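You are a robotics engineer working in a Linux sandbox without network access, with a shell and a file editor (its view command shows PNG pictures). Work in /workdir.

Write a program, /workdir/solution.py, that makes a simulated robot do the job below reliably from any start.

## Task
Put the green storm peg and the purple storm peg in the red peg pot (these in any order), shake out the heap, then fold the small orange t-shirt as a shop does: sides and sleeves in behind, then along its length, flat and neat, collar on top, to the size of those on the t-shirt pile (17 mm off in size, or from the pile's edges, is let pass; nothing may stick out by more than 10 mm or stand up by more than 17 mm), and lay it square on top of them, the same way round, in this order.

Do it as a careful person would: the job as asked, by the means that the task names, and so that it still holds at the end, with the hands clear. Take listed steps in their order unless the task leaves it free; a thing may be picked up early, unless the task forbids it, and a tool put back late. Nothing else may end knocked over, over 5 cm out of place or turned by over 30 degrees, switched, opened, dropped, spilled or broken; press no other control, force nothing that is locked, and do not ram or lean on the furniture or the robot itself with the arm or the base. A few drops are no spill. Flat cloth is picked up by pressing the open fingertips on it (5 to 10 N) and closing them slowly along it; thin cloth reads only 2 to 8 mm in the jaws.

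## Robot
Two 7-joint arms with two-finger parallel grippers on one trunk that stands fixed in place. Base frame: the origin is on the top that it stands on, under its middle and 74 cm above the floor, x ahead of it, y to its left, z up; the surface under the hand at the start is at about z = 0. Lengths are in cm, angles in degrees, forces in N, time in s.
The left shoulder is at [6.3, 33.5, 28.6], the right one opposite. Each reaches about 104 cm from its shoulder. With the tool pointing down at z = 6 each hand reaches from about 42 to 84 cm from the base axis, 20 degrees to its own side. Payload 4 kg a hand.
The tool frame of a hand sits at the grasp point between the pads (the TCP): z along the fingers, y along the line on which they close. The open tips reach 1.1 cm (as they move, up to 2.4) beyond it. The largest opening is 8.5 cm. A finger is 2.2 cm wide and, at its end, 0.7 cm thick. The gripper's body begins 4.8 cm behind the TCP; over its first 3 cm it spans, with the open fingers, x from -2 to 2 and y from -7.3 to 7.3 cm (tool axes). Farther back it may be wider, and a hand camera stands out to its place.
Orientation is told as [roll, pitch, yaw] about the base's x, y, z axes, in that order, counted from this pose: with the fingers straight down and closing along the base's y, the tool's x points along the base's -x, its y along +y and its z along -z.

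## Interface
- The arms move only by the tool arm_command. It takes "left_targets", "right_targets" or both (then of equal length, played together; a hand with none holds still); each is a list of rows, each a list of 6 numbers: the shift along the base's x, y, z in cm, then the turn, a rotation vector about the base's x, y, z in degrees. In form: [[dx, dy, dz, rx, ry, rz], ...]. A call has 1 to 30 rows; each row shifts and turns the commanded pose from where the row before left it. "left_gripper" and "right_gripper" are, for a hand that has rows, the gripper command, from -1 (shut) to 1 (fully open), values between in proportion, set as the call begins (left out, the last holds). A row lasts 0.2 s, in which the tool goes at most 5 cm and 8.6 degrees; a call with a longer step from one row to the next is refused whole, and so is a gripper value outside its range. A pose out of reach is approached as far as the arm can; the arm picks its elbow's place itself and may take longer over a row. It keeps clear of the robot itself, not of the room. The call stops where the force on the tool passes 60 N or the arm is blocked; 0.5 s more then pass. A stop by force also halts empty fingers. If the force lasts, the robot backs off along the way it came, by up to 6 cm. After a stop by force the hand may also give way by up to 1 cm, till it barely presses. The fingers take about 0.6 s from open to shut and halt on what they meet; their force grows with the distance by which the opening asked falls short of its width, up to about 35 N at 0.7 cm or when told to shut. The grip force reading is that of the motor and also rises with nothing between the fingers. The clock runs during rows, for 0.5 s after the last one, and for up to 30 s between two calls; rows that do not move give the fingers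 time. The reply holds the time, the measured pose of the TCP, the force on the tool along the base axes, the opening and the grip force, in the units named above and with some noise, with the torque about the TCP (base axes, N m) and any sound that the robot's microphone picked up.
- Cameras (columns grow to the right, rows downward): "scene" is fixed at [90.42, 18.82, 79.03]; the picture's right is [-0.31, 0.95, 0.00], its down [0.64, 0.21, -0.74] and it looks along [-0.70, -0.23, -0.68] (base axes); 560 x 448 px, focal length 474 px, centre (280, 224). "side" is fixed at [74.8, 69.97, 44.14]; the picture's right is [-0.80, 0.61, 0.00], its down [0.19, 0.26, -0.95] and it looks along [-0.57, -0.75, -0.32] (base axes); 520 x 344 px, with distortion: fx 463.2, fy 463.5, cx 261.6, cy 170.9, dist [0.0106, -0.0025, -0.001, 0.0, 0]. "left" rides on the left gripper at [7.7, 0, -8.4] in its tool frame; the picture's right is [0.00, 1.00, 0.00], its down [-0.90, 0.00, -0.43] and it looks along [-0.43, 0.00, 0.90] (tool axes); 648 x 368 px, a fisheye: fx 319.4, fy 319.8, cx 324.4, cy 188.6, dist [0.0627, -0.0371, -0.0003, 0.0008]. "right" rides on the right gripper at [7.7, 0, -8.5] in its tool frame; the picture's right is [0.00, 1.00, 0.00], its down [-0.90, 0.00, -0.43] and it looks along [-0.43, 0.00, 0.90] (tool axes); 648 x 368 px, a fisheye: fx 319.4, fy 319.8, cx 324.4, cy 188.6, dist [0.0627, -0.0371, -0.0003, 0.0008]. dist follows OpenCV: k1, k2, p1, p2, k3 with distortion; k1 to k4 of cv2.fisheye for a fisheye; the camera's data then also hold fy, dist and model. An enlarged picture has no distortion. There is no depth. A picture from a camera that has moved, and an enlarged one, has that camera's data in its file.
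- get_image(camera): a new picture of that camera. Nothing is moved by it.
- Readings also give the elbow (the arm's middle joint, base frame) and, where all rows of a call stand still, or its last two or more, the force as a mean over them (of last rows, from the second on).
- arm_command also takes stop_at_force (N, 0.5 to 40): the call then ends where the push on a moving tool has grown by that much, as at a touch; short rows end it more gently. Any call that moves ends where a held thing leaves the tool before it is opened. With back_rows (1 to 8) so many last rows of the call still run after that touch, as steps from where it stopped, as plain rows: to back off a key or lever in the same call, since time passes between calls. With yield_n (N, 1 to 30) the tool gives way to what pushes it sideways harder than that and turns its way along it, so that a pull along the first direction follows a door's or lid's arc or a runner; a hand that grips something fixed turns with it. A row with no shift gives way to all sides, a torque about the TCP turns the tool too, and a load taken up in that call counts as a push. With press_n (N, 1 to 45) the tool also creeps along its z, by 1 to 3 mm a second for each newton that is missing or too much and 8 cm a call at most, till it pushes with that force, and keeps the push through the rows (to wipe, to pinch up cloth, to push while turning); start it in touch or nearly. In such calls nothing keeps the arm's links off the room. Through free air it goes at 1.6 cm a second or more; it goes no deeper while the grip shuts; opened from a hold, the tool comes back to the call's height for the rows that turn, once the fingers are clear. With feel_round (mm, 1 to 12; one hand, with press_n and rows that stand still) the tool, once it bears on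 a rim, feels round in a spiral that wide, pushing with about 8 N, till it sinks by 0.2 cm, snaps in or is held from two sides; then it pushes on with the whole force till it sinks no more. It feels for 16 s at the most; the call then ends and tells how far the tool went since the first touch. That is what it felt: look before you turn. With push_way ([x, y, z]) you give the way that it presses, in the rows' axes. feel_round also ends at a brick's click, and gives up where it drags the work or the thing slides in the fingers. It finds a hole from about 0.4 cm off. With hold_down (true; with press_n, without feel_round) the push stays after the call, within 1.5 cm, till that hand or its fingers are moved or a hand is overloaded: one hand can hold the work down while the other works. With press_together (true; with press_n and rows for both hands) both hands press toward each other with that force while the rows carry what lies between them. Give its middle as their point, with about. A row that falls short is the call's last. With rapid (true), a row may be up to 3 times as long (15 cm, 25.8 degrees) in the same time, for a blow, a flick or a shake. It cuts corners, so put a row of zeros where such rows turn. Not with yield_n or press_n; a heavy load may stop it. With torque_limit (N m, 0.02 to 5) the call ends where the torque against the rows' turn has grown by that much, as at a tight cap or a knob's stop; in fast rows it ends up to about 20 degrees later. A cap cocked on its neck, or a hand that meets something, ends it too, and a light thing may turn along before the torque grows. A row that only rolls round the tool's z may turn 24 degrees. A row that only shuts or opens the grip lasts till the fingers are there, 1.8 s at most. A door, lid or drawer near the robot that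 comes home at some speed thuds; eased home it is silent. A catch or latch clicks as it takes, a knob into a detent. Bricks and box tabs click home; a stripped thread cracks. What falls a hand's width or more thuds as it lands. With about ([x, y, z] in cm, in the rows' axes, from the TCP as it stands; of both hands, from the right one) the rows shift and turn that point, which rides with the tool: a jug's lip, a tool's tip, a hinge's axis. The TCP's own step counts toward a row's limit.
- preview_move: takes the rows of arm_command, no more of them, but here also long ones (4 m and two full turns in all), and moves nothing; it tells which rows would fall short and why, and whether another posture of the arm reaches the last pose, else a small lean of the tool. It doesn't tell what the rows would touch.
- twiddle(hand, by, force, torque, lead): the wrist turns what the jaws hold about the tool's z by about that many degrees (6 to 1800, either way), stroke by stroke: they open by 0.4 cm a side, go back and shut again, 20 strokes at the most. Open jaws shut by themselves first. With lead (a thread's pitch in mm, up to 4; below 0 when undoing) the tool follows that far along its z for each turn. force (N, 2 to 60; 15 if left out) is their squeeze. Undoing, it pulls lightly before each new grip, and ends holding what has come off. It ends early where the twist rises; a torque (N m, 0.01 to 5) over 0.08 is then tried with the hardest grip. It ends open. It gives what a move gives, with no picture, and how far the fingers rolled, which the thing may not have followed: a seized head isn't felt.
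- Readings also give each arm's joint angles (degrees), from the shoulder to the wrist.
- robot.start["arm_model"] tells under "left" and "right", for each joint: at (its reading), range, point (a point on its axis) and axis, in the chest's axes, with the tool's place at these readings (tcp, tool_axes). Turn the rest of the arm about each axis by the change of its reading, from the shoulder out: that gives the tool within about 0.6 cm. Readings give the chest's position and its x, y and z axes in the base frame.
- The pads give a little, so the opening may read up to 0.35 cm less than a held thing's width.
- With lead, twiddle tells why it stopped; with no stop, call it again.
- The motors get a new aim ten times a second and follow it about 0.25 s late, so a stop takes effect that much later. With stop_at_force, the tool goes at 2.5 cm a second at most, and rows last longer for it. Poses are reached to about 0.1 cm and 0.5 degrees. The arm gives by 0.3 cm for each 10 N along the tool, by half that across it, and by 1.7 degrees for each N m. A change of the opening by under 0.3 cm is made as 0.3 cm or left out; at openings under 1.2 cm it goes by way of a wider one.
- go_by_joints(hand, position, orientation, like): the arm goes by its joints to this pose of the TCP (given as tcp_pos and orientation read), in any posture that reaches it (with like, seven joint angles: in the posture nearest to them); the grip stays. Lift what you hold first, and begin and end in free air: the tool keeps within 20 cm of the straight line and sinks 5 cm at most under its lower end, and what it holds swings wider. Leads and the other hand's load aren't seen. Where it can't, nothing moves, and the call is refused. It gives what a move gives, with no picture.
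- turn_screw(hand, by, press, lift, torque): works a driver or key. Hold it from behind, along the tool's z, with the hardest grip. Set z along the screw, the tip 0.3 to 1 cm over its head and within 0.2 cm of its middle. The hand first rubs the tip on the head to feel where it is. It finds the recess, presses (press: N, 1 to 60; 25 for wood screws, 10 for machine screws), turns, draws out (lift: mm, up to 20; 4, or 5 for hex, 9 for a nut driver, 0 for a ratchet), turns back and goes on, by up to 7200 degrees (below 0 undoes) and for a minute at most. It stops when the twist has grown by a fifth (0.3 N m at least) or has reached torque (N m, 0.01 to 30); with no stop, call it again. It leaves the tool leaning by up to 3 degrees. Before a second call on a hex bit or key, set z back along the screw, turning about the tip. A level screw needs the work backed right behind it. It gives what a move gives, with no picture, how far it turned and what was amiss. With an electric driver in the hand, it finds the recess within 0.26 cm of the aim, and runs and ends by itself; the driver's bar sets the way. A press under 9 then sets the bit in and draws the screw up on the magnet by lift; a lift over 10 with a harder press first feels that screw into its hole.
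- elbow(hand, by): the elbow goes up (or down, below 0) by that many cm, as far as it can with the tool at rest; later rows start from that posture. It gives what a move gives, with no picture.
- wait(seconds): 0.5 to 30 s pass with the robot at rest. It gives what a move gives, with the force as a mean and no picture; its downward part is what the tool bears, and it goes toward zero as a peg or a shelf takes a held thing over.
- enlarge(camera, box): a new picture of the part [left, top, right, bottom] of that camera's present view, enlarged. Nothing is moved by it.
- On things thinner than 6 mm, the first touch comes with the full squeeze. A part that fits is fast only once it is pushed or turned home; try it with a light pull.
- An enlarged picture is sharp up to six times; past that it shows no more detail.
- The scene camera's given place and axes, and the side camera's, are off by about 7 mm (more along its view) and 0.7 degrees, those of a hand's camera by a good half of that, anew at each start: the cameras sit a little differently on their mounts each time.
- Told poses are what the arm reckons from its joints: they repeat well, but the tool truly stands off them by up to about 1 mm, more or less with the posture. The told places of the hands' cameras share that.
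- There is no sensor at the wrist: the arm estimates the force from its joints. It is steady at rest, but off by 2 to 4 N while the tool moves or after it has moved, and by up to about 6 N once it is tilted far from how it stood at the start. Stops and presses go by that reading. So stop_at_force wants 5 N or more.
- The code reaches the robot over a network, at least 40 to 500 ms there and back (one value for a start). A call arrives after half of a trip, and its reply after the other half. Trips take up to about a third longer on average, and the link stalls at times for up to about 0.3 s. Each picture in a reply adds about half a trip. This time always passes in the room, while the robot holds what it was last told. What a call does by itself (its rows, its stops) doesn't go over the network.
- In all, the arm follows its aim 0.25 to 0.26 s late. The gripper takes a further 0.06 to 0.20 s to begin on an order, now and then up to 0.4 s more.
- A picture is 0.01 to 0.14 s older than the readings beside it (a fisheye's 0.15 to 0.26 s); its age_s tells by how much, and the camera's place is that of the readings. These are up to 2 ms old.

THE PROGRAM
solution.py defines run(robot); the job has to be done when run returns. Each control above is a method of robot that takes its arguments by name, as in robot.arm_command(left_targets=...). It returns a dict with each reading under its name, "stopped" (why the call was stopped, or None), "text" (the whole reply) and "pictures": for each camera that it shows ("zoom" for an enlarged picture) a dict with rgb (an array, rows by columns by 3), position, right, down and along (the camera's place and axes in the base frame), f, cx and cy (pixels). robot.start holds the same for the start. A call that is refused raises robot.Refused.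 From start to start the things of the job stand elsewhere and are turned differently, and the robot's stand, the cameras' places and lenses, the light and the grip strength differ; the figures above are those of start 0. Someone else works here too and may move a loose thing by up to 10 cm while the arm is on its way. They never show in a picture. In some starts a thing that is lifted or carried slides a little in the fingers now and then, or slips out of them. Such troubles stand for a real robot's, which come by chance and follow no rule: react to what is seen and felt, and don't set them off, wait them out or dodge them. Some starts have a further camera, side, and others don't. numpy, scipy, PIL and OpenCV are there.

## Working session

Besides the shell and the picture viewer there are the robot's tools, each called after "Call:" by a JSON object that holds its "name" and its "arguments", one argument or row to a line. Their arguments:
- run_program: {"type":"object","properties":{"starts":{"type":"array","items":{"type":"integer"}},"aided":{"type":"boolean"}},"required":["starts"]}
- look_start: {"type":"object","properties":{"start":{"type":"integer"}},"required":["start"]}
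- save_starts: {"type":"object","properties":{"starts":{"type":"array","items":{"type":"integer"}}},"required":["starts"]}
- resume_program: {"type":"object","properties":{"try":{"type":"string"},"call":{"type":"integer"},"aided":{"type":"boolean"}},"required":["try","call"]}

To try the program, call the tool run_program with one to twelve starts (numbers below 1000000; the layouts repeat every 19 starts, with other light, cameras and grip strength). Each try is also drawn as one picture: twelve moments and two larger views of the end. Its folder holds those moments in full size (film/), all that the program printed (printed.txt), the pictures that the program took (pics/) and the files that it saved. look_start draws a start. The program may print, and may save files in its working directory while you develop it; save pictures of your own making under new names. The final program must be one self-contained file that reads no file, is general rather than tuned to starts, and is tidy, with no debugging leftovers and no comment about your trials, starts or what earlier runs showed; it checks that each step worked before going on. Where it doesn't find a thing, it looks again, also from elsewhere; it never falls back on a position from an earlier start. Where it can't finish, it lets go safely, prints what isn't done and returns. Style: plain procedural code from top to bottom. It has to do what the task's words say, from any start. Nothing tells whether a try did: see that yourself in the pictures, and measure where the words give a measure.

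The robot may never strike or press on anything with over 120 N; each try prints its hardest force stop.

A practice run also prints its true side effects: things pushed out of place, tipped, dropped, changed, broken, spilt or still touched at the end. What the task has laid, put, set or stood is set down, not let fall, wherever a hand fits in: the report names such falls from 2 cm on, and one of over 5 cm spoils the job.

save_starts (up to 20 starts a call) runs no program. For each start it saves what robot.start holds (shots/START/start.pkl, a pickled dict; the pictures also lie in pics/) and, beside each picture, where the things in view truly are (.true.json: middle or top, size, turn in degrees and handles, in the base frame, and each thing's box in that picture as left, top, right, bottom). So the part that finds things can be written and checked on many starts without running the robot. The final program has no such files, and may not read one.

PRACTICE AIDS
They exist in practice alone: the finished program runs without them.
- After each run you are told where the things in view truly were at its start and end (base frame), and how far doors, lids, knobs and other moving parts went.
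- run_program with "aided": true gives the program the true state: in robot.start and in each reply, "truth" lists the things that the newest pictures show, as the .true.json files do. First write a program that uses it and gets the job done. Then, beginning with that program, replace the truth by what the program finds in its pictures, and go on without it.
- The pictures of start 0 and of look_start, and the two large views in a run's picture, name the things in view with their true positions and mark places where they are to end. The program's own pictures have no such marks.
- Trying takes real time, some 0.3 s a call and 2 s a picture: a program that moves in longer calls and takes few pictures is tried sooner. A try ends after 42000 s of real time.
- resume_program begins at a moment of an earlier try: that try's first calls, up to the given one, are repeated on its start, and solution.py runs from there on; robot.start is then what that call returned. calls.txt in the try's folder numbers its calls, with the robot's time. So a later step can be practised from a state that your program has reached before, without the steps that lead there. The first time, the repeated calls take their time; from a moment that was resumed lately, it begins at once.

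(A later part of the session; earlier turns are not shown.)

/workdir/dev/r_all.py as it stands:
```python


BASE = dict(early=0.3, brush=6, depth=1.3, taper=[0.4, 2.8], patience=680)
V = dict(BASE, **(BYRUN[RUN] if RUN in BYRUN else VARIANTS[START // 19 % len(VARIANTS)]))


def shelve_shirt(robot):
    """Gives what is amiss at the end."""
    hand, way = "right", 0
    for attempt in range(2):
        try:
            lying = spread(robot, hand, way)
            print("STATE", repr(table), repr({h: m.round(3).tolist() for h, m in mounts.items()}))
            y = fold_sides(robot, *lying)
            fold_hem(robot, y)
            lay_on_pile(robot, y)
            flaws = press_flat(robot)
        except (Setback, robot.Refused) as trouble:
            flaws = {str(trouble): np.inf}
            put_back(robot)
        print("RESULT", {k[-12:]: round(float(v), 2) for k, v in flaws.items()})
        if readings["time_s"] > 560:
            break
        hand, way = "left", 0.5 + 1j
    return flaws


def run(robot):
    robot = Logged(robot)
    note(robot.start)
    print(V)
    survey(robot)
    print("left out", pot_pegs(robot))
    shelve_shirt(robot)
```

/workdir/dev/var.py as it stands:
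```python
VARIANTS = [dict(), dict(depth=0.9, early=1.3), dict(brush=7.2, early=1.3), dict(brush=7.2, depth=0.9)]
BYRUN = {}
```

```bash
cd /workdir/dev; ls; wc -l p1_arms.py p2_see.py p3_pegs.py p4_cloth.py dbg.py var.py r_all.py; cat p1_arms.py
```

```text
_b.py
base.py
base0.py
dbg.py
dbg0.py
e1.py
e2.py
e3.py
f1.py
f2.py
f3.py
f4.py
f5.py
fake.py
fin.py
j1.py
kin.py
lays.py
lg.py
log.txt
mk.sh
mont.py
names.py
old
p1_arms.py
p2_see.py
p3_pegs.py
p4_cloth.py
r_all.py
r_pegs.py
r_probe.py
r_t.py
rel.py
rel_00.npz
rel_01.npz
rel_02.npz
rel_03.npz
rel_04.npz
rel_05.npz
rel_06.npz
rel_07.npz
rel_08.npz
rel_09.npz
rel_10.npz
rel_11.npz
rel_12.npz
rel_13.npz
rel_14.npz
res.py
rv.py
sm.py
st.py
t1.py
t10.py
t11.py
t12.py
t2.py
t3.py
t4.py
t5.py
t6.py
t7.py
t8.py
t9.py
top0.py
tr.py
util.py
var.py
views.py
vis.py
vw.py
  170 p1_arms.py
  240 p2_see.py
  175 p3_pegs.py
  498 p4_cloth.py
   57 dbg.py
    2 var.py
   34 r_all.py
 1176 total
"""Pegs into their pot; then a heaped t-shirt is shaken out, folded and laid on the pile.

Lengths are in cm, angles in degrees. Points and directions on the table are complex numbers x + iy.
"""
from contextlib import suppress
from functools import partial
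from itertools import combinations

import cv2
import numpy as np
from scipy import ndimage, optimize
from scipy.spatial import cKDTree
from scipy.spatial.transform import Rotation

HANDS = ("left", "right")
SIDE = {"left": 1, "right": -1}
OTHER = {"left": "right", "right": "left"}
SHOULDER = {"left": 6 + 33j, "right": 6 - 33j}
SHOULDER_Z, UPPER_ARM, FOREARM, HAND = 28.6, 42.1, 31.4, 33.3
TIP = 2.3  # the fingertips' reach beyond the TCP
DOWN = np.diag([-1.0, 1.0, -1.0])
OPEN = 8.5

readings = {}
mounts = {hand: np.zeros(6) for hand in HANDS}
table = {}


class Setback(Exception):
    """A step did not work."""


# ---------------------------------------------------------------- arms

def unit(v):
    return v / (abs(v) + 1e-9)


def turn(degrees):
    return np.exp(1j * np.radians(degrees))


def wrap(angle):
    return (angle + 180) % 360 - 180


def pose(point, z, yaw, lean=0j):
    """Where the fingertips are, the hand's yaw, and the way and angle that the fingers lean."""
    return np.array([point.real, point.imag, z, yaw, lean.real, lean.imag])


def spot(p):
    return p[0] + 1j * p[1]


def raised(p, by):
    return p + [0, 0, by, 0, 0, 0]


def tool_axes(p):
    lean = Rotation.from_rotvec([p[5], -p[4], 0], degrees=True)
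    return (lean * Rotation.from_euler("z", p[3], degrees=True)).as_matrix() @ DOWN


def tcp(p):
    return p[:3] - TIP * tool_axes(p)[:, 2]


def easy_yaw(hand, point):
    """The yaw at which the last joint is in the middle of its range."""
    return 180 + np.angle(point - SHOULDER[hand], deg=True)


def pose_of(hand):
    axes = Rotation.from_euler("xyz", readings[hand + "_orientation"], degrees=True).as_matrix() @ DOWN
    along = axes[:, 2]
    lean = unit(spot(along)) * np.degrees(np.arctan2(abs(spot(along)), -along[2]))
    level = Rotation.from_rotvec([-lean.imag, lean.real, 0], degrees=True).as_matrix() @ axes @ DOWN
    tip = readings[hand + "_tcp_pos"] + TIP * along
    about = easy_yaw(hand, spot(tip - HAND * along)) - SIDE[hand] * readings[hand + "_joint angles"][6]
    return pose(spot(tip), tip[2], about + wrap(np.angle(spot(level[:, 0]), deg=True) - about), lean)


def leaned(hand, p, way=None, most=60):
    """The pose, leaned along a way as little as the arm needs to get there; None if that does not help."""
    way = unit(spot(p) - SHOULDER[hand]) if way is None else way
    leans = spot(p[4:]) + way * np.array(sorted(range(-most, most + 1), key=abs))
    out, down = leans / (abs(leans) + 1e-9) * np.sin(np.radians(abs(leans))), np.cos(np.radians(abs(leans)))
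    level, height = spot(p) - HAND * out - SHOULDER[hand], p[2] + HAND * down - SHOULDER_Z
    far = np.hypot(abs(level), height)
    bend = np.arccos(np.clip((FOREARM ** 2 + far ** 2 - UPPER_ARM ** 2) / (2 * FOREARM * far), -1, 1))
    rise = np.arctan2(height, abs(level)) - bend
    wrist = np.cos(rise) * (out / unit(level)).real - np.sin(rise) * down
    good = (far > 26) & (far < 71) & (abs(level) > 14) & (wrist > np.cos(np.radians(111)))
    return pose(spot(p), p[2], p[3], leans[good.argmax()]) if good.any() else None


def within_reach(hand, p):
    better = leaned(hand, p)
    return p if better is None else better


def note(reply):
    readings.update({k: v for k, v in reply.items() if k != "pictures"})
    return reply


def jaws(width):
    return float(np.clip(2 * width / OPEN - 1, -1, 1))


def row_between(a, b):
    rotation = Rotation.from_matrix(tool_axes(b) @ tool_axes(a).T).as_rotvec(degrees=True)
    return [float(v) for v in np.r_[tcp(b) - tcp(a), rotation]]


def move(robot, ways, widths=None, step=4.4, twist=8.2, **options):
    """Take each hand through its poses, all hands in step. True if no stop cut that short."""
    last = {h: pose_of(h) for h in ways}
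    wished = dict(last)
    rows = {h: [] for h in ways}
    legs = len(next(iter(ways.values())))
    for leg, pace in enumerate(np.broadcast_to(step, legs)):
        lines = {h: np.array([last[h]] + [within_reach(h, p) for p in np.linspace(wished[h], ways[h][leg], 9)[1:]]) for h in ways}
        shifts = np.diff(list(lines.values()), axis=1)
        effort = np.maximum(np.linalg.norm(shifts[..., :3], axis=2) / pace, np.linalg.norm(shifts[..., 3:], axis=2) / twist)
        clock = np.r_[0, np.cumsum(effort.max(0) + 1e-6)]
        ticks = np.linspace(0, clock[-1], int(np.ceil(clock[-1])) + 1)
        for h, line in lines.items():
            line = np.array([np.interp(ticks, clock, column) for column in line.T]).T
            rows[h] += [row_between(a, b) for a, b in zip(line, line[1:])]
            last[h], wished[h] = line[-1], ways[h][leg]
    for first in range(0, len(rows[h]), 30):
        call = {h + "_targets": r[first:first + 30] for h, r in rows.items()}
        call.update({h + "_gripper": jaws(w) for h, w in (widths or {}).items()})
        if note(robot.arm_command(**call, **options))["stopped"]:
            return False
    return True


def arrived(goals, within=1.0):
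    return all(np.linalg.norm(pose_of(h)[:3] - p[:3]) < within for h, p in goals.items())


def grip(robot, hands, width, rows=1, **options):
    call = {h + "_targets": [[0.0] * 6] * rows for h in hands}
    call.update({h + "_gripper": jaws(width) for h in hands})
    note(robot.arm_command(**call, **options))


def swing_to(robot, hand, p):
    """Go by joints, into the arm's ordinary posture."""
    angles = Rotation.from_matrix(tool_axes(p) @ DOWN).as_euler("xyz", degrees=True)
    with suppress(robot.Refused):
        note(robot.go_by_joints(hand=hand, position=tcp(p).tolist(), orientation=angles.tolist(), like=[0, 10, 0, 85, 0, 70, 0]))


def yaws_for(hand, points, closings, others=()):
    """Yaws that close the jaws along these directions at these points, easy on the wrist and with room for the camera."""
    points = np.array(points)
    yaws = np.degrees(np.unwrap(np.angle(closings))) - 90
    obstacles = np.array([0j, *SHOULDER.values(), *others])

    def cost(choice):
        room = abs((points - 8 * turn(choice))[:, None] - obstacles).min()
        return abs(choice - easy_yaw(hand, points)).max() + 25 * max(0, 13 - room)

    return min((yaws + 180 * k for k in range(-1, 5)), key=cost)
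```

```bash
cd /workdir/dev; cat p2_see.py
```

```text
# ---------------------------------------------------------------- cameras

PX = 5  # pixels per cm in views from above
CORNER = -4 - 62j
GRID = CORNER + (np.arange(78 * PX)[:, None] + 1j * np.arange(140 * PX)) / PX

# Hue range, least saturation.
ORANGE, YELLOW, RED = (6, 17, 105), (19, 34, 100), (168, 185, 100)
PEGS = {"green": (45, 82, 65), "purple": (122, 160, 55)}


def remounted(cam, fix):
    axes = np.array([cam["right"], cam["down"], cam["along"]])
    right, down, along = Rotation.from_rotvec(fix[3:], degrees=True).as_matrix() @ axes
    return dict(cam, position=cam["position"] + fix[:3] @ axes, right=right, down=down, along=along)


def picture(robot, hand):
    return remounted(robot.get_image(camera=hand)["pictures"][hand], mounts[hand])


def lens(cam, angle):
    if "dist" not in cam:
        return np.tan(angle) / (angle + 1e-9)
    return 1 + sum(k * angle ** (2 * n + 2) for n, k in enumerate(cam["dist"]))


def project(cam, points, z):
    d = np.stack([points.real, points.imag, np.full(points.shape, z)], -1) - cam["position"]
    off = d @ cam["right"] + 1j * (d @ cam["down"])
    angle = np.arctan2(abs(off), d @ cam["along"])
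    off = unit(off) * np.where(angle < 1.3, angle * lens(cam, angle), 99)
    return np.float32(cam["cx"] + cam["f"] * off.real), np.float32(cam["cy"] + cam.get("fy", cam["f"]) * off.imag)


def rays(cam, pixels):
    off = (pixels[:, 0] - cam["cx"]) / cam["f"] + 1j * (pixels[:, 1] - cam["cy"]) / cam["fy"]
    angle = abs(off)
    for _ in range(6):
        angle = abs(off) / lens(cam, angle)
    off = unit(off) * np.sin(angle)
    return np.c_[off.real, off.imag, np.cos(angle)] @ np.array([cam["right"], cam["down"], cam["along"]])


def from_above(cam, z):
    """The picture redrawn as a map of the level z."""
    return cv2.remap(cam["rgb"], *project(cam, GRID, z), cv2.INTER_LINEAR)


def ray_gap(a, b, in_a, in_b):
    """By what angle the rays of matched pixels in two pictures miss each other."""
    line = b["position"] - a["position"]
    ray_b = rays(b, in_b)
    across_a, across_b = np.cross(line, rays(a, in_a)), np.cross(line, ray_b)
    return np.degrees((across_a * ray_b).sum(1) / np.sqrt((across_a ** 2 + across_b ** 2).sum(1)))


def calibrate(views):
    """Find how the hand cameras sit on their mounts, from features that several views share."""
    sift = cv2.SIFT_create(contrastThreshold=0.015)
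    features = []
    for _, cam in views:
        grey = cv2.cvtColor(cam["rgb"], cv2.COLOR_RGB2GRAY)
        points, looks = sift.detectAndCompute(grey[:len(grey) * 2 // 3 - 10], None)  # above the fingers
        features.append((np.array([p.pt for p in points]), looks))
    pairs = []
    for i, j in combinations(range(len(views)), 2):
        if min(len(features[i][0]), len(features[j][0])) < 10:
            continue
        best = cv2.BFMatcher().knnMatch(features[i][1], features[j][1], k=2)
        best = [a for a, b in best if a.distance < 0.8 * b.distance]
        in_i, in_j = features[i][0][[m.queryIdx for m in best]], features[j][0][[m.trainIdx for m in best]]
        near = abs(ray_gap(views[i][1], views[j][1], in_i, in_j)) < 1.5
        pairs.append((i, j, in_i[near], in_j[near]))

    def gaps(fixes):
        cams = [remounted(cam, fixes[:6] if hand == "left" else fixes[6:]) for hand, cam in views]
        return np.concatenate([ray_gap(cams[i], cams[j], a, b) for i, j, a, b in pairs] + [0.1 * fixes] * 6)

    fixes = np.zeros(12)
    for scale in (0.5, 0.1):
        fixes = optimize.least_squares(gaps, fixes, loss="cauchy", f_scale=scale).x
    mounts.update(left=fixes[:6], right=fixes[6:])


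# ---------------------------------------------------------------- shapes

def disc(radius):
    return cv2.getStructuringElement(cv2.MORPH_ELLIPSE, (2 * int(radius * PX) + 1,) * 2)


def grown(mask, radius):
    return cv2.dilate(np.uint8(mask), disc(radius)) > 0


def closed(mask, radius):
    return cv2.morphologyEx(np.uint8(mask), cv2.MORPH_CLOSE, disc(radius)) > 0


def coloured(view, colour):
    low, high, saturation = colour
    h, s, v = cv2.split(cv2.cvtColor(view, cv2.COLOR_RGB2HSV).astype(np.int16))
    return ((h - low) % 180 <= high - low) & (s > saturation) & (v > 20)


def blob(mask, thinnest):
    """The largest patch that is somewhere at least so thick, without its holes."""
    count, labels, stats, _ = cv2.connectedComponentsWithStats(cv2.morphologyEx(np.uint8(mask), cv2.MORPH_OPEN, disc(thinnest / 2)))
    core = labels == 1 + stats[1:, cv2.CC_STAT_AREA].argmax() if count > 1 else labels > 0
    return ndimage.binary_fill_holes(mask & grown(core, thinnest * 0.6))


def area(mask):
    return mask.sum() / PX ** 2


def evenly(corners, gap=0.5):
    """Points at even gaps along a closed line."""
    line = np.r_[corners, corners[0]]
    gone = np.r_[0, np.cumsum(abs(np.diff(line)))]
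    return np.interp(np.linspace(0, gone[-1], round(gone[-1] / gap), endpoint=False), gone, line)


def course(line):
    return unit(np.roll(line, -1) - np.roll(line, 1))


def outline(mask):
    """The mask's border, anticlockwise."""
    border = max(cv2.findContours(np.uint8(mask), cv2.RETR_EXTERNAL, cv2.CHAIN_APPROX_NONE)[0], key=len)[:, 0]
    line = ndimage.gaussian_filter1d(GRID[border[:, 1], border[:, 0]], 1.5, mode="wrap")
    line = line if (line.conj() * np.roll(line, -1)).imag.sum() > 0 else line[::-1]
    return evenly(line - 0.5j / PX * course(line))


def flat(points):
    return np.c_[points.real, points.imag]


def box(points):
    """Middle, long direction, length and width of the least rectangle round the points."""
    (x, y), (a, b), angle = cv2.minAreaRect(np.float32(flat(points)))
    return x + 1j * y, turn(angle + 90 * (a < b)), max(a, b), min(a, b)


def align(shape, points, weights):
    """The origin and heading that lay the shape's points best on their partners."""
    a, b = np.average(shape, weights=weights), np.average(points, weights=weights)
    heading = unit((weights * (points - b) * (shape - a).conj()).sum())
    return b - heading * a, heading


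def fit(shape, border, origin, heading):
    """Lay a shape's outline on a border, heeding the parts that match; gives origin, heading and each point's miss."""
    tree = cKDTree(flat(border))
    for scale in np.geomspace(3, 0.5, 40):
        miss, nearest = tree.query(flat(origin + heading * shape))
        origin, heading = align(shape, border[nearest], 1 / (1 + (miss / scale) ** 2) ** 2)
    return origin, heading, miss


# ---------------------------------------------------------------- things

POT_RIM, POT_RADIUS, PILE_TOP = 6.4, 5.1, 6.3


def find_table_edge(cam):
    profile = np.median(from_above(cam, 0)[:, abs(GRID[0].imag - 8) < 22], axis=1)
    change = np.linalg.norm(profile[4:] - profile[:-4], axis=1)
    x = GRID[2:-2, 0].real
    return x[((change > 14) & (x > 48)).argmax()] + 0.3


def find_tray_side(cam, pot):
    """How far to the left the pot and what it stands on reach."""
    view = from_above(cam, 0.8)
    tint = cv2.GaussianBlur(cv2.cvtColor(view, cv2.COLOR_RGB2LAB), (5, 5), 0)[..., 1:].astype(float)
    near = (abs(GRID - pot) < 30) & (GRID.real > 13) & (GRID.real < table["edge"] - 1) & ~grown(coloured(view, ORANGE), 1)
    bare = np.median(tint[near & (GRID.imag > pot.imag)], axis=0)
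    labels, _ = ndimage.label(cv2.morphologyEx(np.uint8(near & (np.linalg.norm(tint - bare, axis=-1) > 7)), cv2.MORPH_OPEN, disc(0.6)))
    tray = np.isin(labels, labels[abs(GRID - pot) < POT_RADIUS]) & (labels > 0)
    return np.max(GRID[tray].imag, initial=pot.imag + POT_RADIUS)


def find_pot(cam, region):
    """The middle of the pot, from the far half of its rim; on the near side the wall shows too."""
    points = GRID[blob(ndimage.binary_fill_holes(closed(coloured(from_above(cam, POT_RIM), RED) & region, 1.5)), 1.5)]
    if len(points) < 55 * PX ** 2:
        return None
    ways = unit(points.mean() - spot(cam["position"])) * turn(np.linspace(-100, 100, 25))
    extents = (points[:, None] / ways).real.max(0) - POT_RADIUS
    best = optimize.least_squares(lambda middle: flat(ways) @ middle - extents, flat(points).mean(0), loss="cauchy", f_scale=0.15)
    return spot(best.x) if np.median(abs(best.fun)) < 0.3 else None


def find_peg(name, cam, region):
    """Middle, long direction and length of what shows of a peg."""
    mask = blob(closed(coloured(from_above(cam, 1.5), PEGS[name]) & region, 0.9), 0.8)
    return box(GRID[mask])[:3] if 2 < area(mask) < 28 else None


def find_pile(cam, region):
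    """Middle of the pile's top shirt, the direction of its collar, its length and width."""
    mask = blob(coloured(from_above(cam, PILE_TOP - 0.8), YELLOW) & region, 3)
    if area(mask) < 300:
        return None
    middle, heading, length, width = box(outline(mask))
    own = (GRID[mask] - middle) / heading
    collar = np.sign((own.real < 2 - length / 2).sum() - (own.real > length / 2 - 2).sum())  # the neck leaves its end emptier
    return middle, heading * (collar or 1), length + 0.9, width + 0.8  # with the rounded rim


def find_cloth(cam, z=0.3):
    mask = blob(coloured(from_above(cam, z), ORANGE), 1.6)
    if area(mask) < 60:
        raise Setback("the shirt is not in view")
    return mask


def shows_print(cam, mask):
    return area(blob(mask & ~coloured(from_above(cam, 0.3), ORANGE), 1.5)) > 12


# The shirt's left half, from the middle of the neck to the middle of the hem; the collar points along +1.
HALF = np.array([-1.3, -1.1 + 3j, 5.3j, -0.9 + 6.4j, -4.5 + 13.8j, -11.2 + 24.6j, -19.1 + 19.4j, -17.9 + 16j, -43 + 15.2j, -43])
SLEEVE_TOP, SLEEVE_LOW, HEM_CORNER = HALF[[5, 6, 8]]
LENGTH = 43
SHIRT = evenly(np.r_[HALF, HALF[-2:0:-1].conj()])


def find_neck(border):
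    """The border's point in the middle of the neck, the collar's direction, and by what angle the border's course differs there."""
    steps = np.arange(-26, 27)
    apart = course(border)[(np.arange(len(border))[:, None] + steps) % len(border)] / course(SHIRT)[steps]
    headings = unit(apart.mean(1))
    misfits = np.angle(apart / headings[:, None], deg=True).std(1)
    k = misfits.argmin()
    return k, headings[k], misfits[k]
```

```bash
cd /workdir/dev; sed -n 1,520p p4_cloth.py
```

```text
# ---------------------------------------------------------------- handling cloth

def holds_cloth(hand):
    return 0.05 < readings[hand + "_grip_width"] < 2.3


def find_room(robot):
    """Note how far the table is bare between the tray and the pile."""
    with suppress(Setback):  # the shirt may cover it
        take_stock(robot, ("pot",))
    pile, heading, length, width = table["pile"]
    table["left"] = pile.imag - (abs(heading.imag) * length + abs(heading.real) * width) / 2
    table["right"] = find_tray_side(picture(robot, "right"), table["pot"])
    table["mid"] = (table["left"] + table["right"]) / 2


def bare(points, margin):
    return ((points.imag > table["right"] + margin - 2) & (points.imag < table["left"] - margin)
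            & (points.real > 11) & (points.real < table["edge"] - 0.5) & (abs(points - table["pot"]) > POT_RADIUS + margin + 1.5))


def look(robot, y):
    glance(robot, {"right": pose(table["edge"] - 26 + 1j * y, 48, 180, 14), "left": pose(46 + 1j * (y + 38), 42, 180)})
    return picture(robot, "right")


def come_down(robot, places, width, force=7):
    """Bring the fingertips to press on these places."""
    places = {h: within_reach(h, p) for h, p in places.items()}
    places = {h: raised(p, 0.7 + 1.2 * np.sin(np.radians(abs(spot(p[4:]))))) for h, p in places.items()}
    glance(robot, {h: raised(p, 13) for h, p in places.items()}, width)
    move(robot, {h: [raised(p, 4), p] for h, p in places.items()}, step=[4.5, 2])
    if not arrived(places, 2):
        raise Setback("a place on the shirt is out of reach")
    for _ in range(4):
        note(robot.arm_command(**{h + "_targets": [[0.0] * 6] * 4 for h in places}, press_n=force))
        if all(readings[h + "_wrist_force"][2] > 0.6 * force for h in places):
            return


def pinch(robot, places, width, force=7):
    """Gather cloth from under the fingertips, set so far apart."""
    for wider in (0, 1.5):
        come_down(robot, places, width + wider, force)
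        grip(robot, places, 0, 2, press_n=force)
        places = {h: p for h, p in places.items() if not holds_cloth(h)}
        if not places:
            return
        print("missed", *places)
    raise Setback("a pinch missed the cloth")


def carry(robot, ways, holding=None, **options):
    if not move(robot, ways, **options) or not all(holds_cloth(h) for h in holding or ways):
        raise Setback("the cloth was lost or held up on the way")


def carry_both(robot, stations, **options):
    carry(robot, {h: [station[h] for station in stations] for h in stations[0]}, **options)


def clear(hand, z=20):
    return raised(pose_of(hand), max(0, z - pose_of(hand)[2]))


def lift(robot, hands, z):
    """Raise empty hands; the call may end early where the fingers leave the cloth."""
    for _ in range(3):
        if all(pose_of(h)[2] > z - 1 for h in hands) or move(robot, {h: [clear(h, z)] for h in hands}, step=3):
            return


def release(robot, hands, width=3.5, wipe=0j, away=0j):
    """Open the jaws, brush out the pleat that they held, and rise."""
    here = {h: pose_of(h) for h in hands}
    move(robot, {h: [p, p, p, p + pose(wipe, 0, 0), p + pose(wipe + away, 5, 0), p + pose(wipe + away, 12, 0)] for h, p in here.items()},
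         {h: width for h in hands}, step=[1, 1, 1, 1.5, 2.5, 4.4])
    lift(robot, hands, min(p[2] for p in here.values()) + 12)


def aside(hand):
    return pose(46 + 1j * (table["mid"] + 42 * SIDE[hand]), 36, 180)


def put_back(robot):
    """Bring cloth that is still held to the middle of the table, and let go of it."""
    holding = [h for h in HANDS if holds_cloth(h)]
    if holding and max(pose_of(h)[2] for h in holding) > 4:
        ends = {h: pose(table["edge"] - 22 + 1j * (table["mid"] + 9 * SIDE[h]), 5, pose_of(h)[3]) for h in holding}
        for h in set(HANDS) - set(holding):
            move(robot, {h: [clear(h), aside(h)]}, {h: OPEN})
        move(robot, {h: [clear(h), raised(p, 45), p] for h, p in ends.items()})
    low = [h for h in HANDS if pose_of(h)[2] < 12]
    if low:
        release(robot, low)


def drag(robot, pulls):
    """Slide the cloth over the table under pressed fingertips; each hand has a start and an end."""
    yaws = {h: np.clip(180, *(easy_yaw(h, a) + np.array([-60, 60]))) for h, (a, _) in pulls.items()}
    come_down(robot, {h: pose(a, 0, yaws[h]) for h, (a, _) in pulls.items()}, 2)
    move(robot, {h: [pose_of(h) + pose(b - a, 0, 0)] for h, (a, b) in pulls.items()}, step=2, press_n=7)
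    lift(robot, pulls, 12)


# ---------------------------------------------------------------- shaking out

def inward(mask, point):
    return unit(GRID[mask & (abs(GRID - point) < 5)].mean() - point)


def take_tip(robot, hand, mask, score):
    """Pinch the cloth where its border scores best; gives the place, and the yaw that turns the cloth toward the other hand."""
    border = outline(mask)
    border = border[bare(border, 3) & (abs(border - SHOULDER[hand]) > 19)]
    if not border.size:
        raise Setback("no tip of the shirt lies free")
    tip = border[score(border).argmax()]
    way = inward(mask, tip)
    yaw = yaws_for(hand, [tip], [way])[0]
    pinch(robot, {hand: pose(tip + 1.2 * way, 0, yaw)}, 4)
    yaw += np.angle(-1j * SIDE[hand] / way, deg=True)
    return tip, np.clip(yaw, 45 - 25 * SIDE[hand], 315 - 25 * SIDE[hand])


def take_hold(robot, hand, way):
    """Pinch the shirt's farthest tip, along a way if one is given; on the pile, its left shoulder. Gives the hand and its yaw."""
    pile, collar = table["pile"][:2]
    cam = look(robot, table["mid"])
    on_pile = ndimage.binary_erosion(coloured(from_above(cam, PILE_TOP + 1.5), ORANGE) & around(pile, 13), disc(2.5))
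    if area(on_pile) > 60:
        point = min(GRID[on_pile], key=lambda p: abs(p - pile - collar * (9 - 8j)))
        glance(robot, {"right": aside("right")})
        pinch(robot, {"left": pose(point, PILE_TOP + 2, easy_yaw("left", point))}, 3)
        carry(robot, {"left": [clear("left", 30), pose(point + 10 - 8j, 45, 180)]}, step=3)
        return "left", 180
    mask = find_cloth(cam)
    glance(robot, {OTHER[hand]: aside(OTHER[hand])})
    return hand, take_tip(robot, hand, mask, lambda p: (p / way).real if way else abs(p - GRID[mask].mean()))[1]


def shake_out(robot, hand, yaw):
    """Hang the shirt from one tip after another, each the farthest from the last, till it is held by a sleeve and a hem corner."""
    x, mid, yaws = table["edge"] - 17, table["mid"], {hand: yaw}

    def over(hand, out, z, lean, x=x):
        return pose(x + 1j * (mid + SIDE[hand] * out), z, yaws[hand], -1j * SIDE[hand] * lean)

    def stretched(beyond, z, span, lean):
        return {h: over(h, span / 2 + 1.5 * SIDE[h], z, lean, table["edge"] + beyond) for h in HANDS}

    for tips in range(2, 8):
        other, side = OTHER[hand], SIDE[hand]
        if other in yaws:
            carry(robot, {hand: [over(hand, 12, 34, 25)], other: [over(other, 15, 24, 25)]}, [hand])
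        top = over(hand, -18, 58, 40)
        carry(robot, {hand: [raised(pose_of(hand), 0.5), raised(pose_of(hand), 1), over(hand, 0, 50, 30), top],
                      other: [pose_of(other), pose_of(other), aside(other), aside(other)]}, [hand], widths={other: OPEN})
        carry(robot, {hand: [raised(top, -12), top, raised(top, -12), top, top, top]}, step=14, rapid=True)
        held = over(hand, 32, 22, 35)
        carry(robot, {hand: [raised(top, -7), held], other: [aside(other), pose(x + 2 + 1j * (mid - 12 * side), 38, 180, 6)]}, [hand], step=4)
        tip, yaws[other] = take_tip(robot, other, find_cloth(picture(robot, other)), lambda p: abs(p - spot(held)) * ((held[1] - p.imag) * side > 0))
        hand = other
        if tips > 3:
            carry_both(robot, [stretched(-9, 35, min(abs(tip - spot(held)), 37), 25)])
            move(robot, {h: [p] for h, p in stretched(-9, 35, 55, 25).items()}, step=0.5, stop_at_force=6)
            span = (pose_of("left") - pose_of("right"))[1] - 1
            print("span", span, abs(tip - spot(held)), tips)
            if span > abs(SLEEVE_TOP - HEM_CORNER.conjugate()) - 1.4:
                break
    narrow = min(span, table["left"] - table["right"] - 8)
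    carry_both(robot, [stretched(3, 35, span, 20), stretched(3, 14, span, 20), stretched(-12, 7, narrow, 5), stretched(-33.5, 2, narrow, -8)], step=3.5)
    release(robot, HANDS)


def lay_out(robot, mask, before):
    """Lift the shirt by its top edge and lay it down with the collar over the table's edge; gives the hands that took a sleeve."""
    border = outline(mask)
    neck, heading, misfit = find_neck(border)
    print("neck", border[neck], np.angle(heading, deg=True), misfit)
    if misfit > 17 or heading.real < 0.2:
        raise Setback("the shirt's neck does not show")
    places, yaws, bites = {}, {}, {}
    for h in HANDS:
        steps = (neck + SIDE[h] * np.arange(66)) % len(border)
        edge, inwards = border[steps], 1j * course(border)[steps]
        slope = np.angle(-inwards / heading, deg=True) * SIDE[h]
        tip = 36 + np.append(slope[36:] > 85, True).argmax()
        whole = tip > 52 and abs(slope[30:50] - 32).max() < 25  # a sleeve that is folded or twisted has to hang free
        k = 44 if whole or (tip > 48 and h not in before) else 30
        free = np.flatnonzero(bare(edge + 1.5 * inwards, 3)[:k + 1])
        if not free.size or free[-1] < 20:
            raise Setback("the shirt lies too near to other things")
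        k = free[-1]
        way = unit(inwards[k - 3:k + 3].sum())
        pair = yaws_for(h, [edge[k], 40 + 1j * (table["mid"] + 20 * SIDE[h])], [way, -turn(25 * SIDE[h])], [table["pile"][0]])
        places[h], yaws[h], bites[h] = pose(edge[k] + 1.3 * way, 0, pair[0]), pair[1], SHIRT[k]
        print(h, "tip", tip, "dev", abs(slope[30:50] - 32).max(), "k", k, edge[k], np.angle(way, deg=True), pair)
    pinch(robot, places, 4)
    y, end = lane(), table["edge"] + 0.5

    def hung(x, z, lean, lying=0):
        ahead = {h: b.real + 8.2 for h, b in bites.items()}
        return {h: pose(x + lying * ahead[h] + 1j * (y + SIDE[h] * (b.imag - 1.5)), z + (1 - lying) * ahead[h], yaws[h], -1j * SIDE[h] * lean)
                for h, b in bites.items()}

    carry(robot, {h: [raised(pose_of(h), 10), hung(34, 44, 20)[h]] for h in HANDS})
    carry_both(robot, [hung(24, 42, 20), hung(34, 46, 20), hung(24, 42, 20), hung(24, 42, 20)], step=11, rapid=True)
    carry_both(robot, [hung(end - 35, 40, 15), hung(end - 35, 37, 15), hung(end - 3, 4.5, 0, 1), hung(end, 1.5, 0, 1)], step=3.5)
    release(robot, HANDS)
    return [h for h in HANDS if bites[h].imag > 17]


def lane():
    """Where the open shirt has room, clear of the tray and as near as may be straight ahead of the robot."""
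    return max(min(0, table["left"] - 26), table["right"] + 26.5)


def home():
    """Where the middle of the shirt's top edge is to lie."""
    return max(table["edge"] - 0.5, 11.5 + LENGTH) + 1j * lane()


def corner_of(border, way):
    return border[(border / way).real.argmax()]


def sided(point, side):
    return point.real + 1j * side * point.imag


def pull_straight(robot, mask):
    border = outline(mask)
    pulls = {}
    for h in HANDS:
        inside = 3 - 3j * SIDE[h]
        pulls[h] = corner_of(border, -1 + 0.6j * SIDE[h]) + inside, home() + sided(HEM_CORNER, SIDE[h]) + inside + 0.6j * SIDE[h]
    drag(robot, pulls)


def spread(robot, hand, way):
    """Get the shirt to lie flat on its front, collar away from the robot; gives its border, origin and heading."""
    for attempt in range(6):
        if readings["time_s"] > V["patience"]:
            break
        try:
            find_room(robot)
            first = take_hold(robot, hand, way)
            # A tip on the hand's own side leads to the same face up again, one on the other side to the other face.
            hand = OTHER[hand]
            way = 0.5 * (-1) ** (attempt // 2) + 1j * SIDE[hand]
            shake_out(robot, *first)
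            mask = find_cloth(look(robot, table["mid"]))
            sleeves = HANDS
            for _ in range(4):
                sleeves = lay_out(robot, mask, sleeves)
                pull_straight(robot, find_cloth(look(robot, lane())))
                cam = look(robot, lane())
                mask = find_cloth(cam)
                if shows_print(cam, mask):
                    way = -1 - 0.6j * SIDE[hand]
                    raise Setback("the shirt lies on its back")
                border = outline(mask)
                origin, heading, miss = fit(SHIRT, border, border.mean() - SHIRT.mean(), 1)
                print("fit", origin, np.angle(heading, deg=True), "area", area(mask), "miss", np.percentile(miss, [50, 80, 95, 100]))
                if area(mask) > 1400 and np.percentile(miss, 95) < 1.8:
                    return border, origin, heading
        except Setback as trouble:
            print("Trying again:", trouble)
            put_back(robot)
    raise Setback("the shirt would not lie flat")


# ---------------------------------------------------------------- folding

def fold_over(robot, ends, height, rise, wipe, tilts):
    """Carry what the hands hold in an arc to these ends; a tilted hand lays it down flatter."""
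    ways = {}
    for h, end in ends.items():
        start, tilt = pose_of(h), tilts.get(h, 0)
        line = end - spot(start)
        ways[h] = [pose(spot(start) + line * (1 - np.cos(np.pi * t)) / 2, start[2] + (height + tilt / 60) * t + (1 + rise * abs(line) / 2) * np.sin(np.pi * t),
                        start[3], spot(start[4:]) * (1 - t) - tilt * t * unit(line)) for t in np.linspace(0, 1, 7)[1:]]
    carry(robot, ways, step=3)
    release(robot, ends, 3, wipe * unit(line), 2 * unit(line))
    for h in tilts:
        move(robot, {h: [clear(h) * [1, 1, 1, 1, 0, 0]]})


def fold_side(robot, hand, border, origin, heading, creases, tilts):
    """Fold the hand's side of the shirt onto its back, along a line this far from the middle at the sleeve and at the hem."""
    side = SIDE[hand]
    own = sided((border - origin) / heading, side)
    cuff = own[abs(own - (0.65 * SLEEVE_TOP + 0.35 * SLEEVE_LOW)).argmin()] - 0.9j
    room = (table[hand] - (origin + heading * cuff.real).imag) * side - 4.3  # keeps the fingers off the tray and the pile
    bites = {hand: cuff.real + 1j * min(cuff.imag, room), OTHER[hand]: corner_of(own, -1 + 1j) + 1.3 - 0.7j}
    print("bites", *bites.values(), creases)
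    points = {h: origin + heading * sided(b, side) for h, b in bites.items()}
    pinch(robot, {h: pose(p, 0, yaws_for(h, [p], [1j * heading], [table["pile"][0]])[0]) for h, p in points.items()}, 3)
    ends = {h: b.conjugate() + 2j * crease + slack for (h, b), crease, slack in zip(bites.items(), creases, (2.3j - 0.7, 1.6j))}
    fold_over(robot, {h: origin + heading * sided(end, side) for h, end in ends.items()}, 1.2, 0.6, 2.5, tilts)


def side_line(border, origin, heading, side):
    """How far from the middle the shirt's side runs, at the sleeve and at the hem."""
    own = (border - origin) / heading
    own = own[(own.imag * side > 4) & (own.real < -6) & (own.real > 3 - LENGTH)]
    print("side", side, np.array([(own.imag * side)[abs(own.real - x).argmin()] for x in (-6, -12, -18, -24, -30, -36, -40)]))
    return np.polyval(np.polyfit(own.real, own.imag * side, 1), [-15, 1.5 - LENGTH])


def fold_sides(robot, border, origin, heading):
    widths = table["pile"][3] - np.array(V["taper"])  # narrower at the hem, which is to lie hidden
    half = (border - origin) / heading
    half = half[half.imag > -4]
    fold_side(robot, "right", border, origin, heading, widths / 2 - [0.5, 0.3], {})
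    if origin.imag > 3:
        starts = {"left": origin + heading * (-37 - 1j), "right": origin + heading * (-9 - 6j)}
        drag(robot, {h: (p, (p - origin) / heading + origin.real) for h, p in starts.items()})
        origin, heading = origin.real + 0j, 1
    border = outline(find_cloth(look(robot, origin.imag), 0.5))
    origin, heading, miss = fit(half, border, origin, heading)
    print("fit", origin, np.angle(heading, deg=True), "miss", np.percentile(miss, [50, 80, 95, 100]))
    fold_side(robot, "left", border, origin, heading, np.clip(widths - side_line(border, origin, heading, -1), 7, 10.5), {"left": 35})
    return origin.imag


def find_bundle(cam, z):
    """Middle, direction, length and width of the folded shirt, which points away from the robot."""
    middle, heading, length, width = box(outline(find_cloth(cam, z)))
    if abs(heading.real) < 0.7:
        heading, length, width = heading * 1j, width, length
    return middle, heading * np.sign(heading.real), length, width


def ends_at(own, y):
    """Where a line along the folded shirt, this far from its middle, enters and leaves it."""
    line = own[abs(own.imag - y) < 0.6].real
    if not line.size:
        raise Setback("the folded shirt is out of shape")
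    return np.array([line.min(), line.max()])


def fold_hem(robot, y):
    """Lay the hem short of the shoulders, so that the shirt becomes as long as the pile."""
    cam = look(robot, y)
    middle, heading, length, width = find_bundle(cam, 0.7)
    origin, border = middle + heading * length / 2, outline(find_cloth(cam, 0.5))
    left, right = side_line(border, origin, heading, 1), side_line(border, origin, heading, -1)
    own = (border - origin) / heading
    lines = (left[1] - right[1]) / 2 + np.array([1, -1]) * max(6.2, (left[1] + right[1]) / 2 - 2.4)
    bites = {h: ends_at(own, y)[0] + V["depth"] + 1j * y for h, y in zip(HANDS, lines)}
    print("strip", left, right, "length", length, width, *bites.values())
    # The lean brings the outer finger down to the table, where it gathers the lowest layer too.
    pinch(robot, {h: pose(origin + heading * b, 0.3, 180 + np.angle(heading, deg=True) + 70 * SIDE[h], 5 * heading * turn(-20 * SIDE[h]))
                  for h, b in bites.items()}, 2 * V["depth"] + 1.6, 9)
    shift = ((left[0] - right[0]) - (left[1] - right[1])) / 2
    hem = sum(bites.values()).real / 2
    short = min(2 * table["pile"][2] + hem + 9.1, BITE + 3.8 + V["depth"])  # the roll of the fold and the pleat take up some length
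    print("short", short)
    ends = {h: origin + heading * (hem - b.conjugate() - short + 1j * shift) for h, b in bites.items()}
    fold_over(robot, ends, 2.0, 0.75, 2, {})


# ---------------------------------------------------------------- onto the pile

GRIP_LINE, BITE = 7.1, 7.7


def lay_on_pile(robot, y):
    """Take the bundle up by its shoulders and hem together, and lay it over on to its other face."""
    take_stock(robot, ("pile",))
    pile, collar, size, breadth = table["pile"]
    cam = look(robot, y)
    middle, heading, length, width = find_bundle(cam, 1.0)
    print("folded", middle, np.angle(heading, deg=True), length, width, "pile", table["pile"][0], np.angle(table["pile"][1], deg=True), *table["pile"][2:])
    if abs(length - size - 1.3) > 2.2 or abs(width - breadth) > 2:
        raise Setback("the folded shirt is not of the pile's size")
    own = (outline(find_cloth(cam, 0.4)) - middle) / heading
    # The inner finger gathers the hem, and the outer one the shoulder that lies under it.
    outer = np.mean([ends_at(own, GRIP_LINE * SIDE[h])[1] for h in HANDS]) - 0.8
    point, hang = middle + heading * (outer - BITE / 2), length / 2 + outer - BITE + 0.4
    relief(close_ups(robot, "right", middle, heading, 2, 180), middle + heading * PATCH, 0)  #D
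    print("ends", outer + 0.8)

    def held(point, z, way, lean=0):
        return {h: pose(point + 1j * way * GRIP_LINE * SIDE[h], z, 270 + np.angle(way, deg=True), (lean + 15j * (h == "right")) * way) for h in HANDS}

    def over_pile(along, z, lean=0):
        return held(pile + collar * (along - size / 2), PILE_TOP + z, -collar, lean)

    glance(robot, {"right": pose(36 - 12j, 30, 250), "left": pose(36 + 16j, 30, 230)})
    pinch(robot, held(point, 0.6, heading, -4), BITE, 10)
    carry_both(robot, [held(point - back * heading, z, heading) for back, z in ((3, 9), (11, hang + 1), (11, PILE_TOP + hang + 7))], step=3)
    snap(robot, point - 12 * heading, 40, 20)
    lean = np.clip(1.8 * (over_pile(hang + V["brush"], 0)["right"][0] - 21), -20, 0)  # keeps the right wrist off the left arm
    print("hang", hang, "end", pile + collar * (hang - size / 2), "lean", lean)
    carry_both(robot, [over_pile(-V["early"], hang + 7), over_pile(-V["early"], hang + 2)], step=3)
    carry_both(robot, [over_pile(-V["early"], hang), over_pile(0.28 * hang, 0.83 * hang), over_pile(hang - 3, 5, lean / 2), over_pile(hang, 1.6, lean)], step=2)
    release(robot, HANDS, 3, V["brush"] * collar, 2 * collar)
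    move(robot, {h: [raised(pose_of(h), 10) + pose(-8 * collar, 0, 0)] for h in HANDS})
    glance(robot, {"right": pose(44, 35, 230)})


FINE = 10  # pixels per cm in close views
PATCH = (np.arange(-17 * FINE, 17 * FINE)[:, None] + 1j * np.arange(-15 * FINE, 15 * FINE)) / FINE


def close_ups(robot, hand, point, heading, z, yaw):
    """Two enlarged pictures of a place, from above two opposite corners."""
    cams = []
    for shift in (heading * (4 + 4j), heading * (-4 - 4j)):
        glance(robot, {hand: pose(point + 4.5 * turn(yaw) + shift, z + 33, yaw, -14 * turn(yaw) - 1.7 * shift)})
        cams.append(remounted(robot.enlarge(camera=hand, box=[209, 3, 439, 233])["pictures"]["zoom"], mounts[hand]))
    return cams


def relief(cams, points, base):
    """The height over the base at these points, as the level at which two pictures agree best, and how well they do."""
    grains = []
    for cam in cams:
        grey = np.log(cam["rgb"].astype(np.float32).sum(-1) + 20)
        scale = cam["f"] / (cam["position"][2] - base)
        grain = cv2.GaussianBlur(grey, (0, 0), 0.06 * scale) - cv2.GaussianBlur(grey, (0, 0), 0.3 * scale)
        grains.append(grain / np.sqrt(cv2.GaussianBlur(grain ** 2, (0, 0), 0.4 * scale) + 1e-6))
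    levels, fits = np.arange(-0.5, 7.5, 0.1), []
    for z in levels:
        a, b = [cv2.remap(grain, *project(cam, points, base + z), cv2.INTER_LINEAR) for grain, cam in zip(grains, cams)]
        fits.append(cv2.GaussianBlur(a * b, (0, 0), 0.5 * FINE))
    fits = ndimage.gaussian_filter1d(np.array(fits), 1, axis=0)
    return cv2.medianBlur(np.float32(levels[fits.argmax(0)]), 5), fits.max(0)


def inspect(robot):
    """In the pile's own axes: where the shirt is, where its print is, and its heights (0 where they are not sure)."""
    pile, collar = table["pile"][:2]
    cams, points = close_ups(robot, "left", pile, collar, PILE_TOP + 2, 290), pile + collar * PATCH
    views = [coloured(cv2.remap(cam["rgb"], *project(cam, points, PILE_TOP + 1.2), cv2.INTER_LINEAR), ORANGE) for cam in cams]
    cloth = ndimage.binary_opening(np.logical_and(*views), iterations=2)
    between = np.logical_and(*[np.maximum.accumulate(cloth[:, ::way], axis=1)[:, ::way] for way in (1, -1)]) & (PATCH.real < 3)
    heights, agreement = relief(cams, points, PILE_TOP)
    sure = ndimage.binary_erosion(ndimage.binary_closing(cloth, iterations=2), iterations=6) & (agreement > 0.35)
    smooth = ndimage.maximum_filter(heights, 3) - ndimage.minimum_filter(heights, 3) < 0.8
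    heights *= ndimage.binary_opening(sure & smooth, iterations=3)
    if cloth.sum() < 250 * FINE ** 2 or heights.max() <= 0:
        raise Setback("the shirt does not lie on the pile")
    return cloth | between, ndimage.binary_opening(between & ~views[0], iterations=5), heights


def flaws_of(shirt, printed, heights):
    """For each thing that may be amiss with the shirt on the pile, the share of its allowance that is used up."""
    length, width = table["pile"][2:]
    x, y = PATCH[shirt].real, PATCH[shirt].imag
    beyond = np.array([[x.max() - 0.4, -x.min()], [y.max(), -y.min()]]) - [[length / 2], [width / 2]]  # the collar's points count half
    skew = wrap(4 * np.angle(box(PATCH[shirt])[1], deg=True)) / 4
    own = (PATCH - complex(x.max() + x.min(), y.max() + y.min()) / 2) / turn(skew)
    top, level = np.percentile(heights[heights > 0], [99.7, 50])

    def edge(part, way, span):
        """How far a part of the shirt reaches this way, for each cm along that edge."""
        along = own[part] / way
        return np.array([along.real[abs(along.imag - at) < 0.5].max(initial=0) for at in range(-span, span + 1)])

    bulges = [side.max() - np.median(side) for side in (edge(shirt, 1j, 9), edge(shirt, -1j, 9))]
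    ledges = [ndimage.minimum_filter1d(edge(shirt, way, 7) - edge(heights > level - 0.6, way, 7), 4).max() - 0.5 for way in (1j, -1j)]
    print("JUDGE beyond", beyond.ravel(), "size", beyond.sum(1), "skew", skew, "bulges", np.array(bulges), "ledges", np.array(ledges) + .5, "fold", np.ptp(edge(shirt, -1, 7)),
          "collar", edge(shirt, 1, 8)[::2], "top", top, level, "print", printed.sum() / FINE ** 2, PATCH[printed].mean() if printed.any() else 0)
    return {"the shirt is not of the pile's size": abs(beyond.sum(1)).max() / 1.7,
            "the shirt is not square on the pile": max(abs(beyond).max() / 1.7, abs(skew) / 7),
            "a part of the shirt sticks out": max(bulges + ledges) / 1.0,
            "a part of the shirt stands up": (top - min(level, 2.2)) / 1.7,
            "the shirt's fold is crooked": np.ptp(edge(shirt, -1, 7)) / 1.4,
            "the shirt's front is not on top": 10 * FINE ** 2 / (printed.sum() + 1)}


def press_flat(robot):
    """Press down the high places of the shirt on the pile; gives the flaws that are left."""
    pile, collar, length, width = table["pile"]
    shirt, printed, heights = inspect(robot)
    flaws_of(shirt, printed, heights)  #D
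    for presses in (6, 4, 3):
        level = np.median(heights[heights > 0])
        for _ in range(presses):
            peak = PATCH.flat[heights.argmax()]
            if heights.max() < min(level + 0.4, 2.7):
                break
            heights[abs(PATCH - peak) < 5] = 0
            place = np.clip(peak.real, 3.5 - length / 2, length / 2 - 3.5) + 1j * np.clip(peak.imag, 2 - width / 2, width / 2 - 2)
            p = pose(pile + collar * place, PILE_TOP + 1.2, 270 + np.angle(-collar, deg=True))
            move(robot, {"left": [raised(p, 7), raised(p, 7), p]}, {"left": 3.5}, step=[4.4, 4.4, 2])
            grip(robot, ["left"], 3.5, 4, press_n=15)
            lift(robot, ["left"], PILE_TOP + 8)
        shirt, printed, heights = inspect(robot)
        flaws = flaws_of(shirt, printed, heights)
        if flaws["a part of the shirt stands up"] < 0.55:
            break
    return flaws
```

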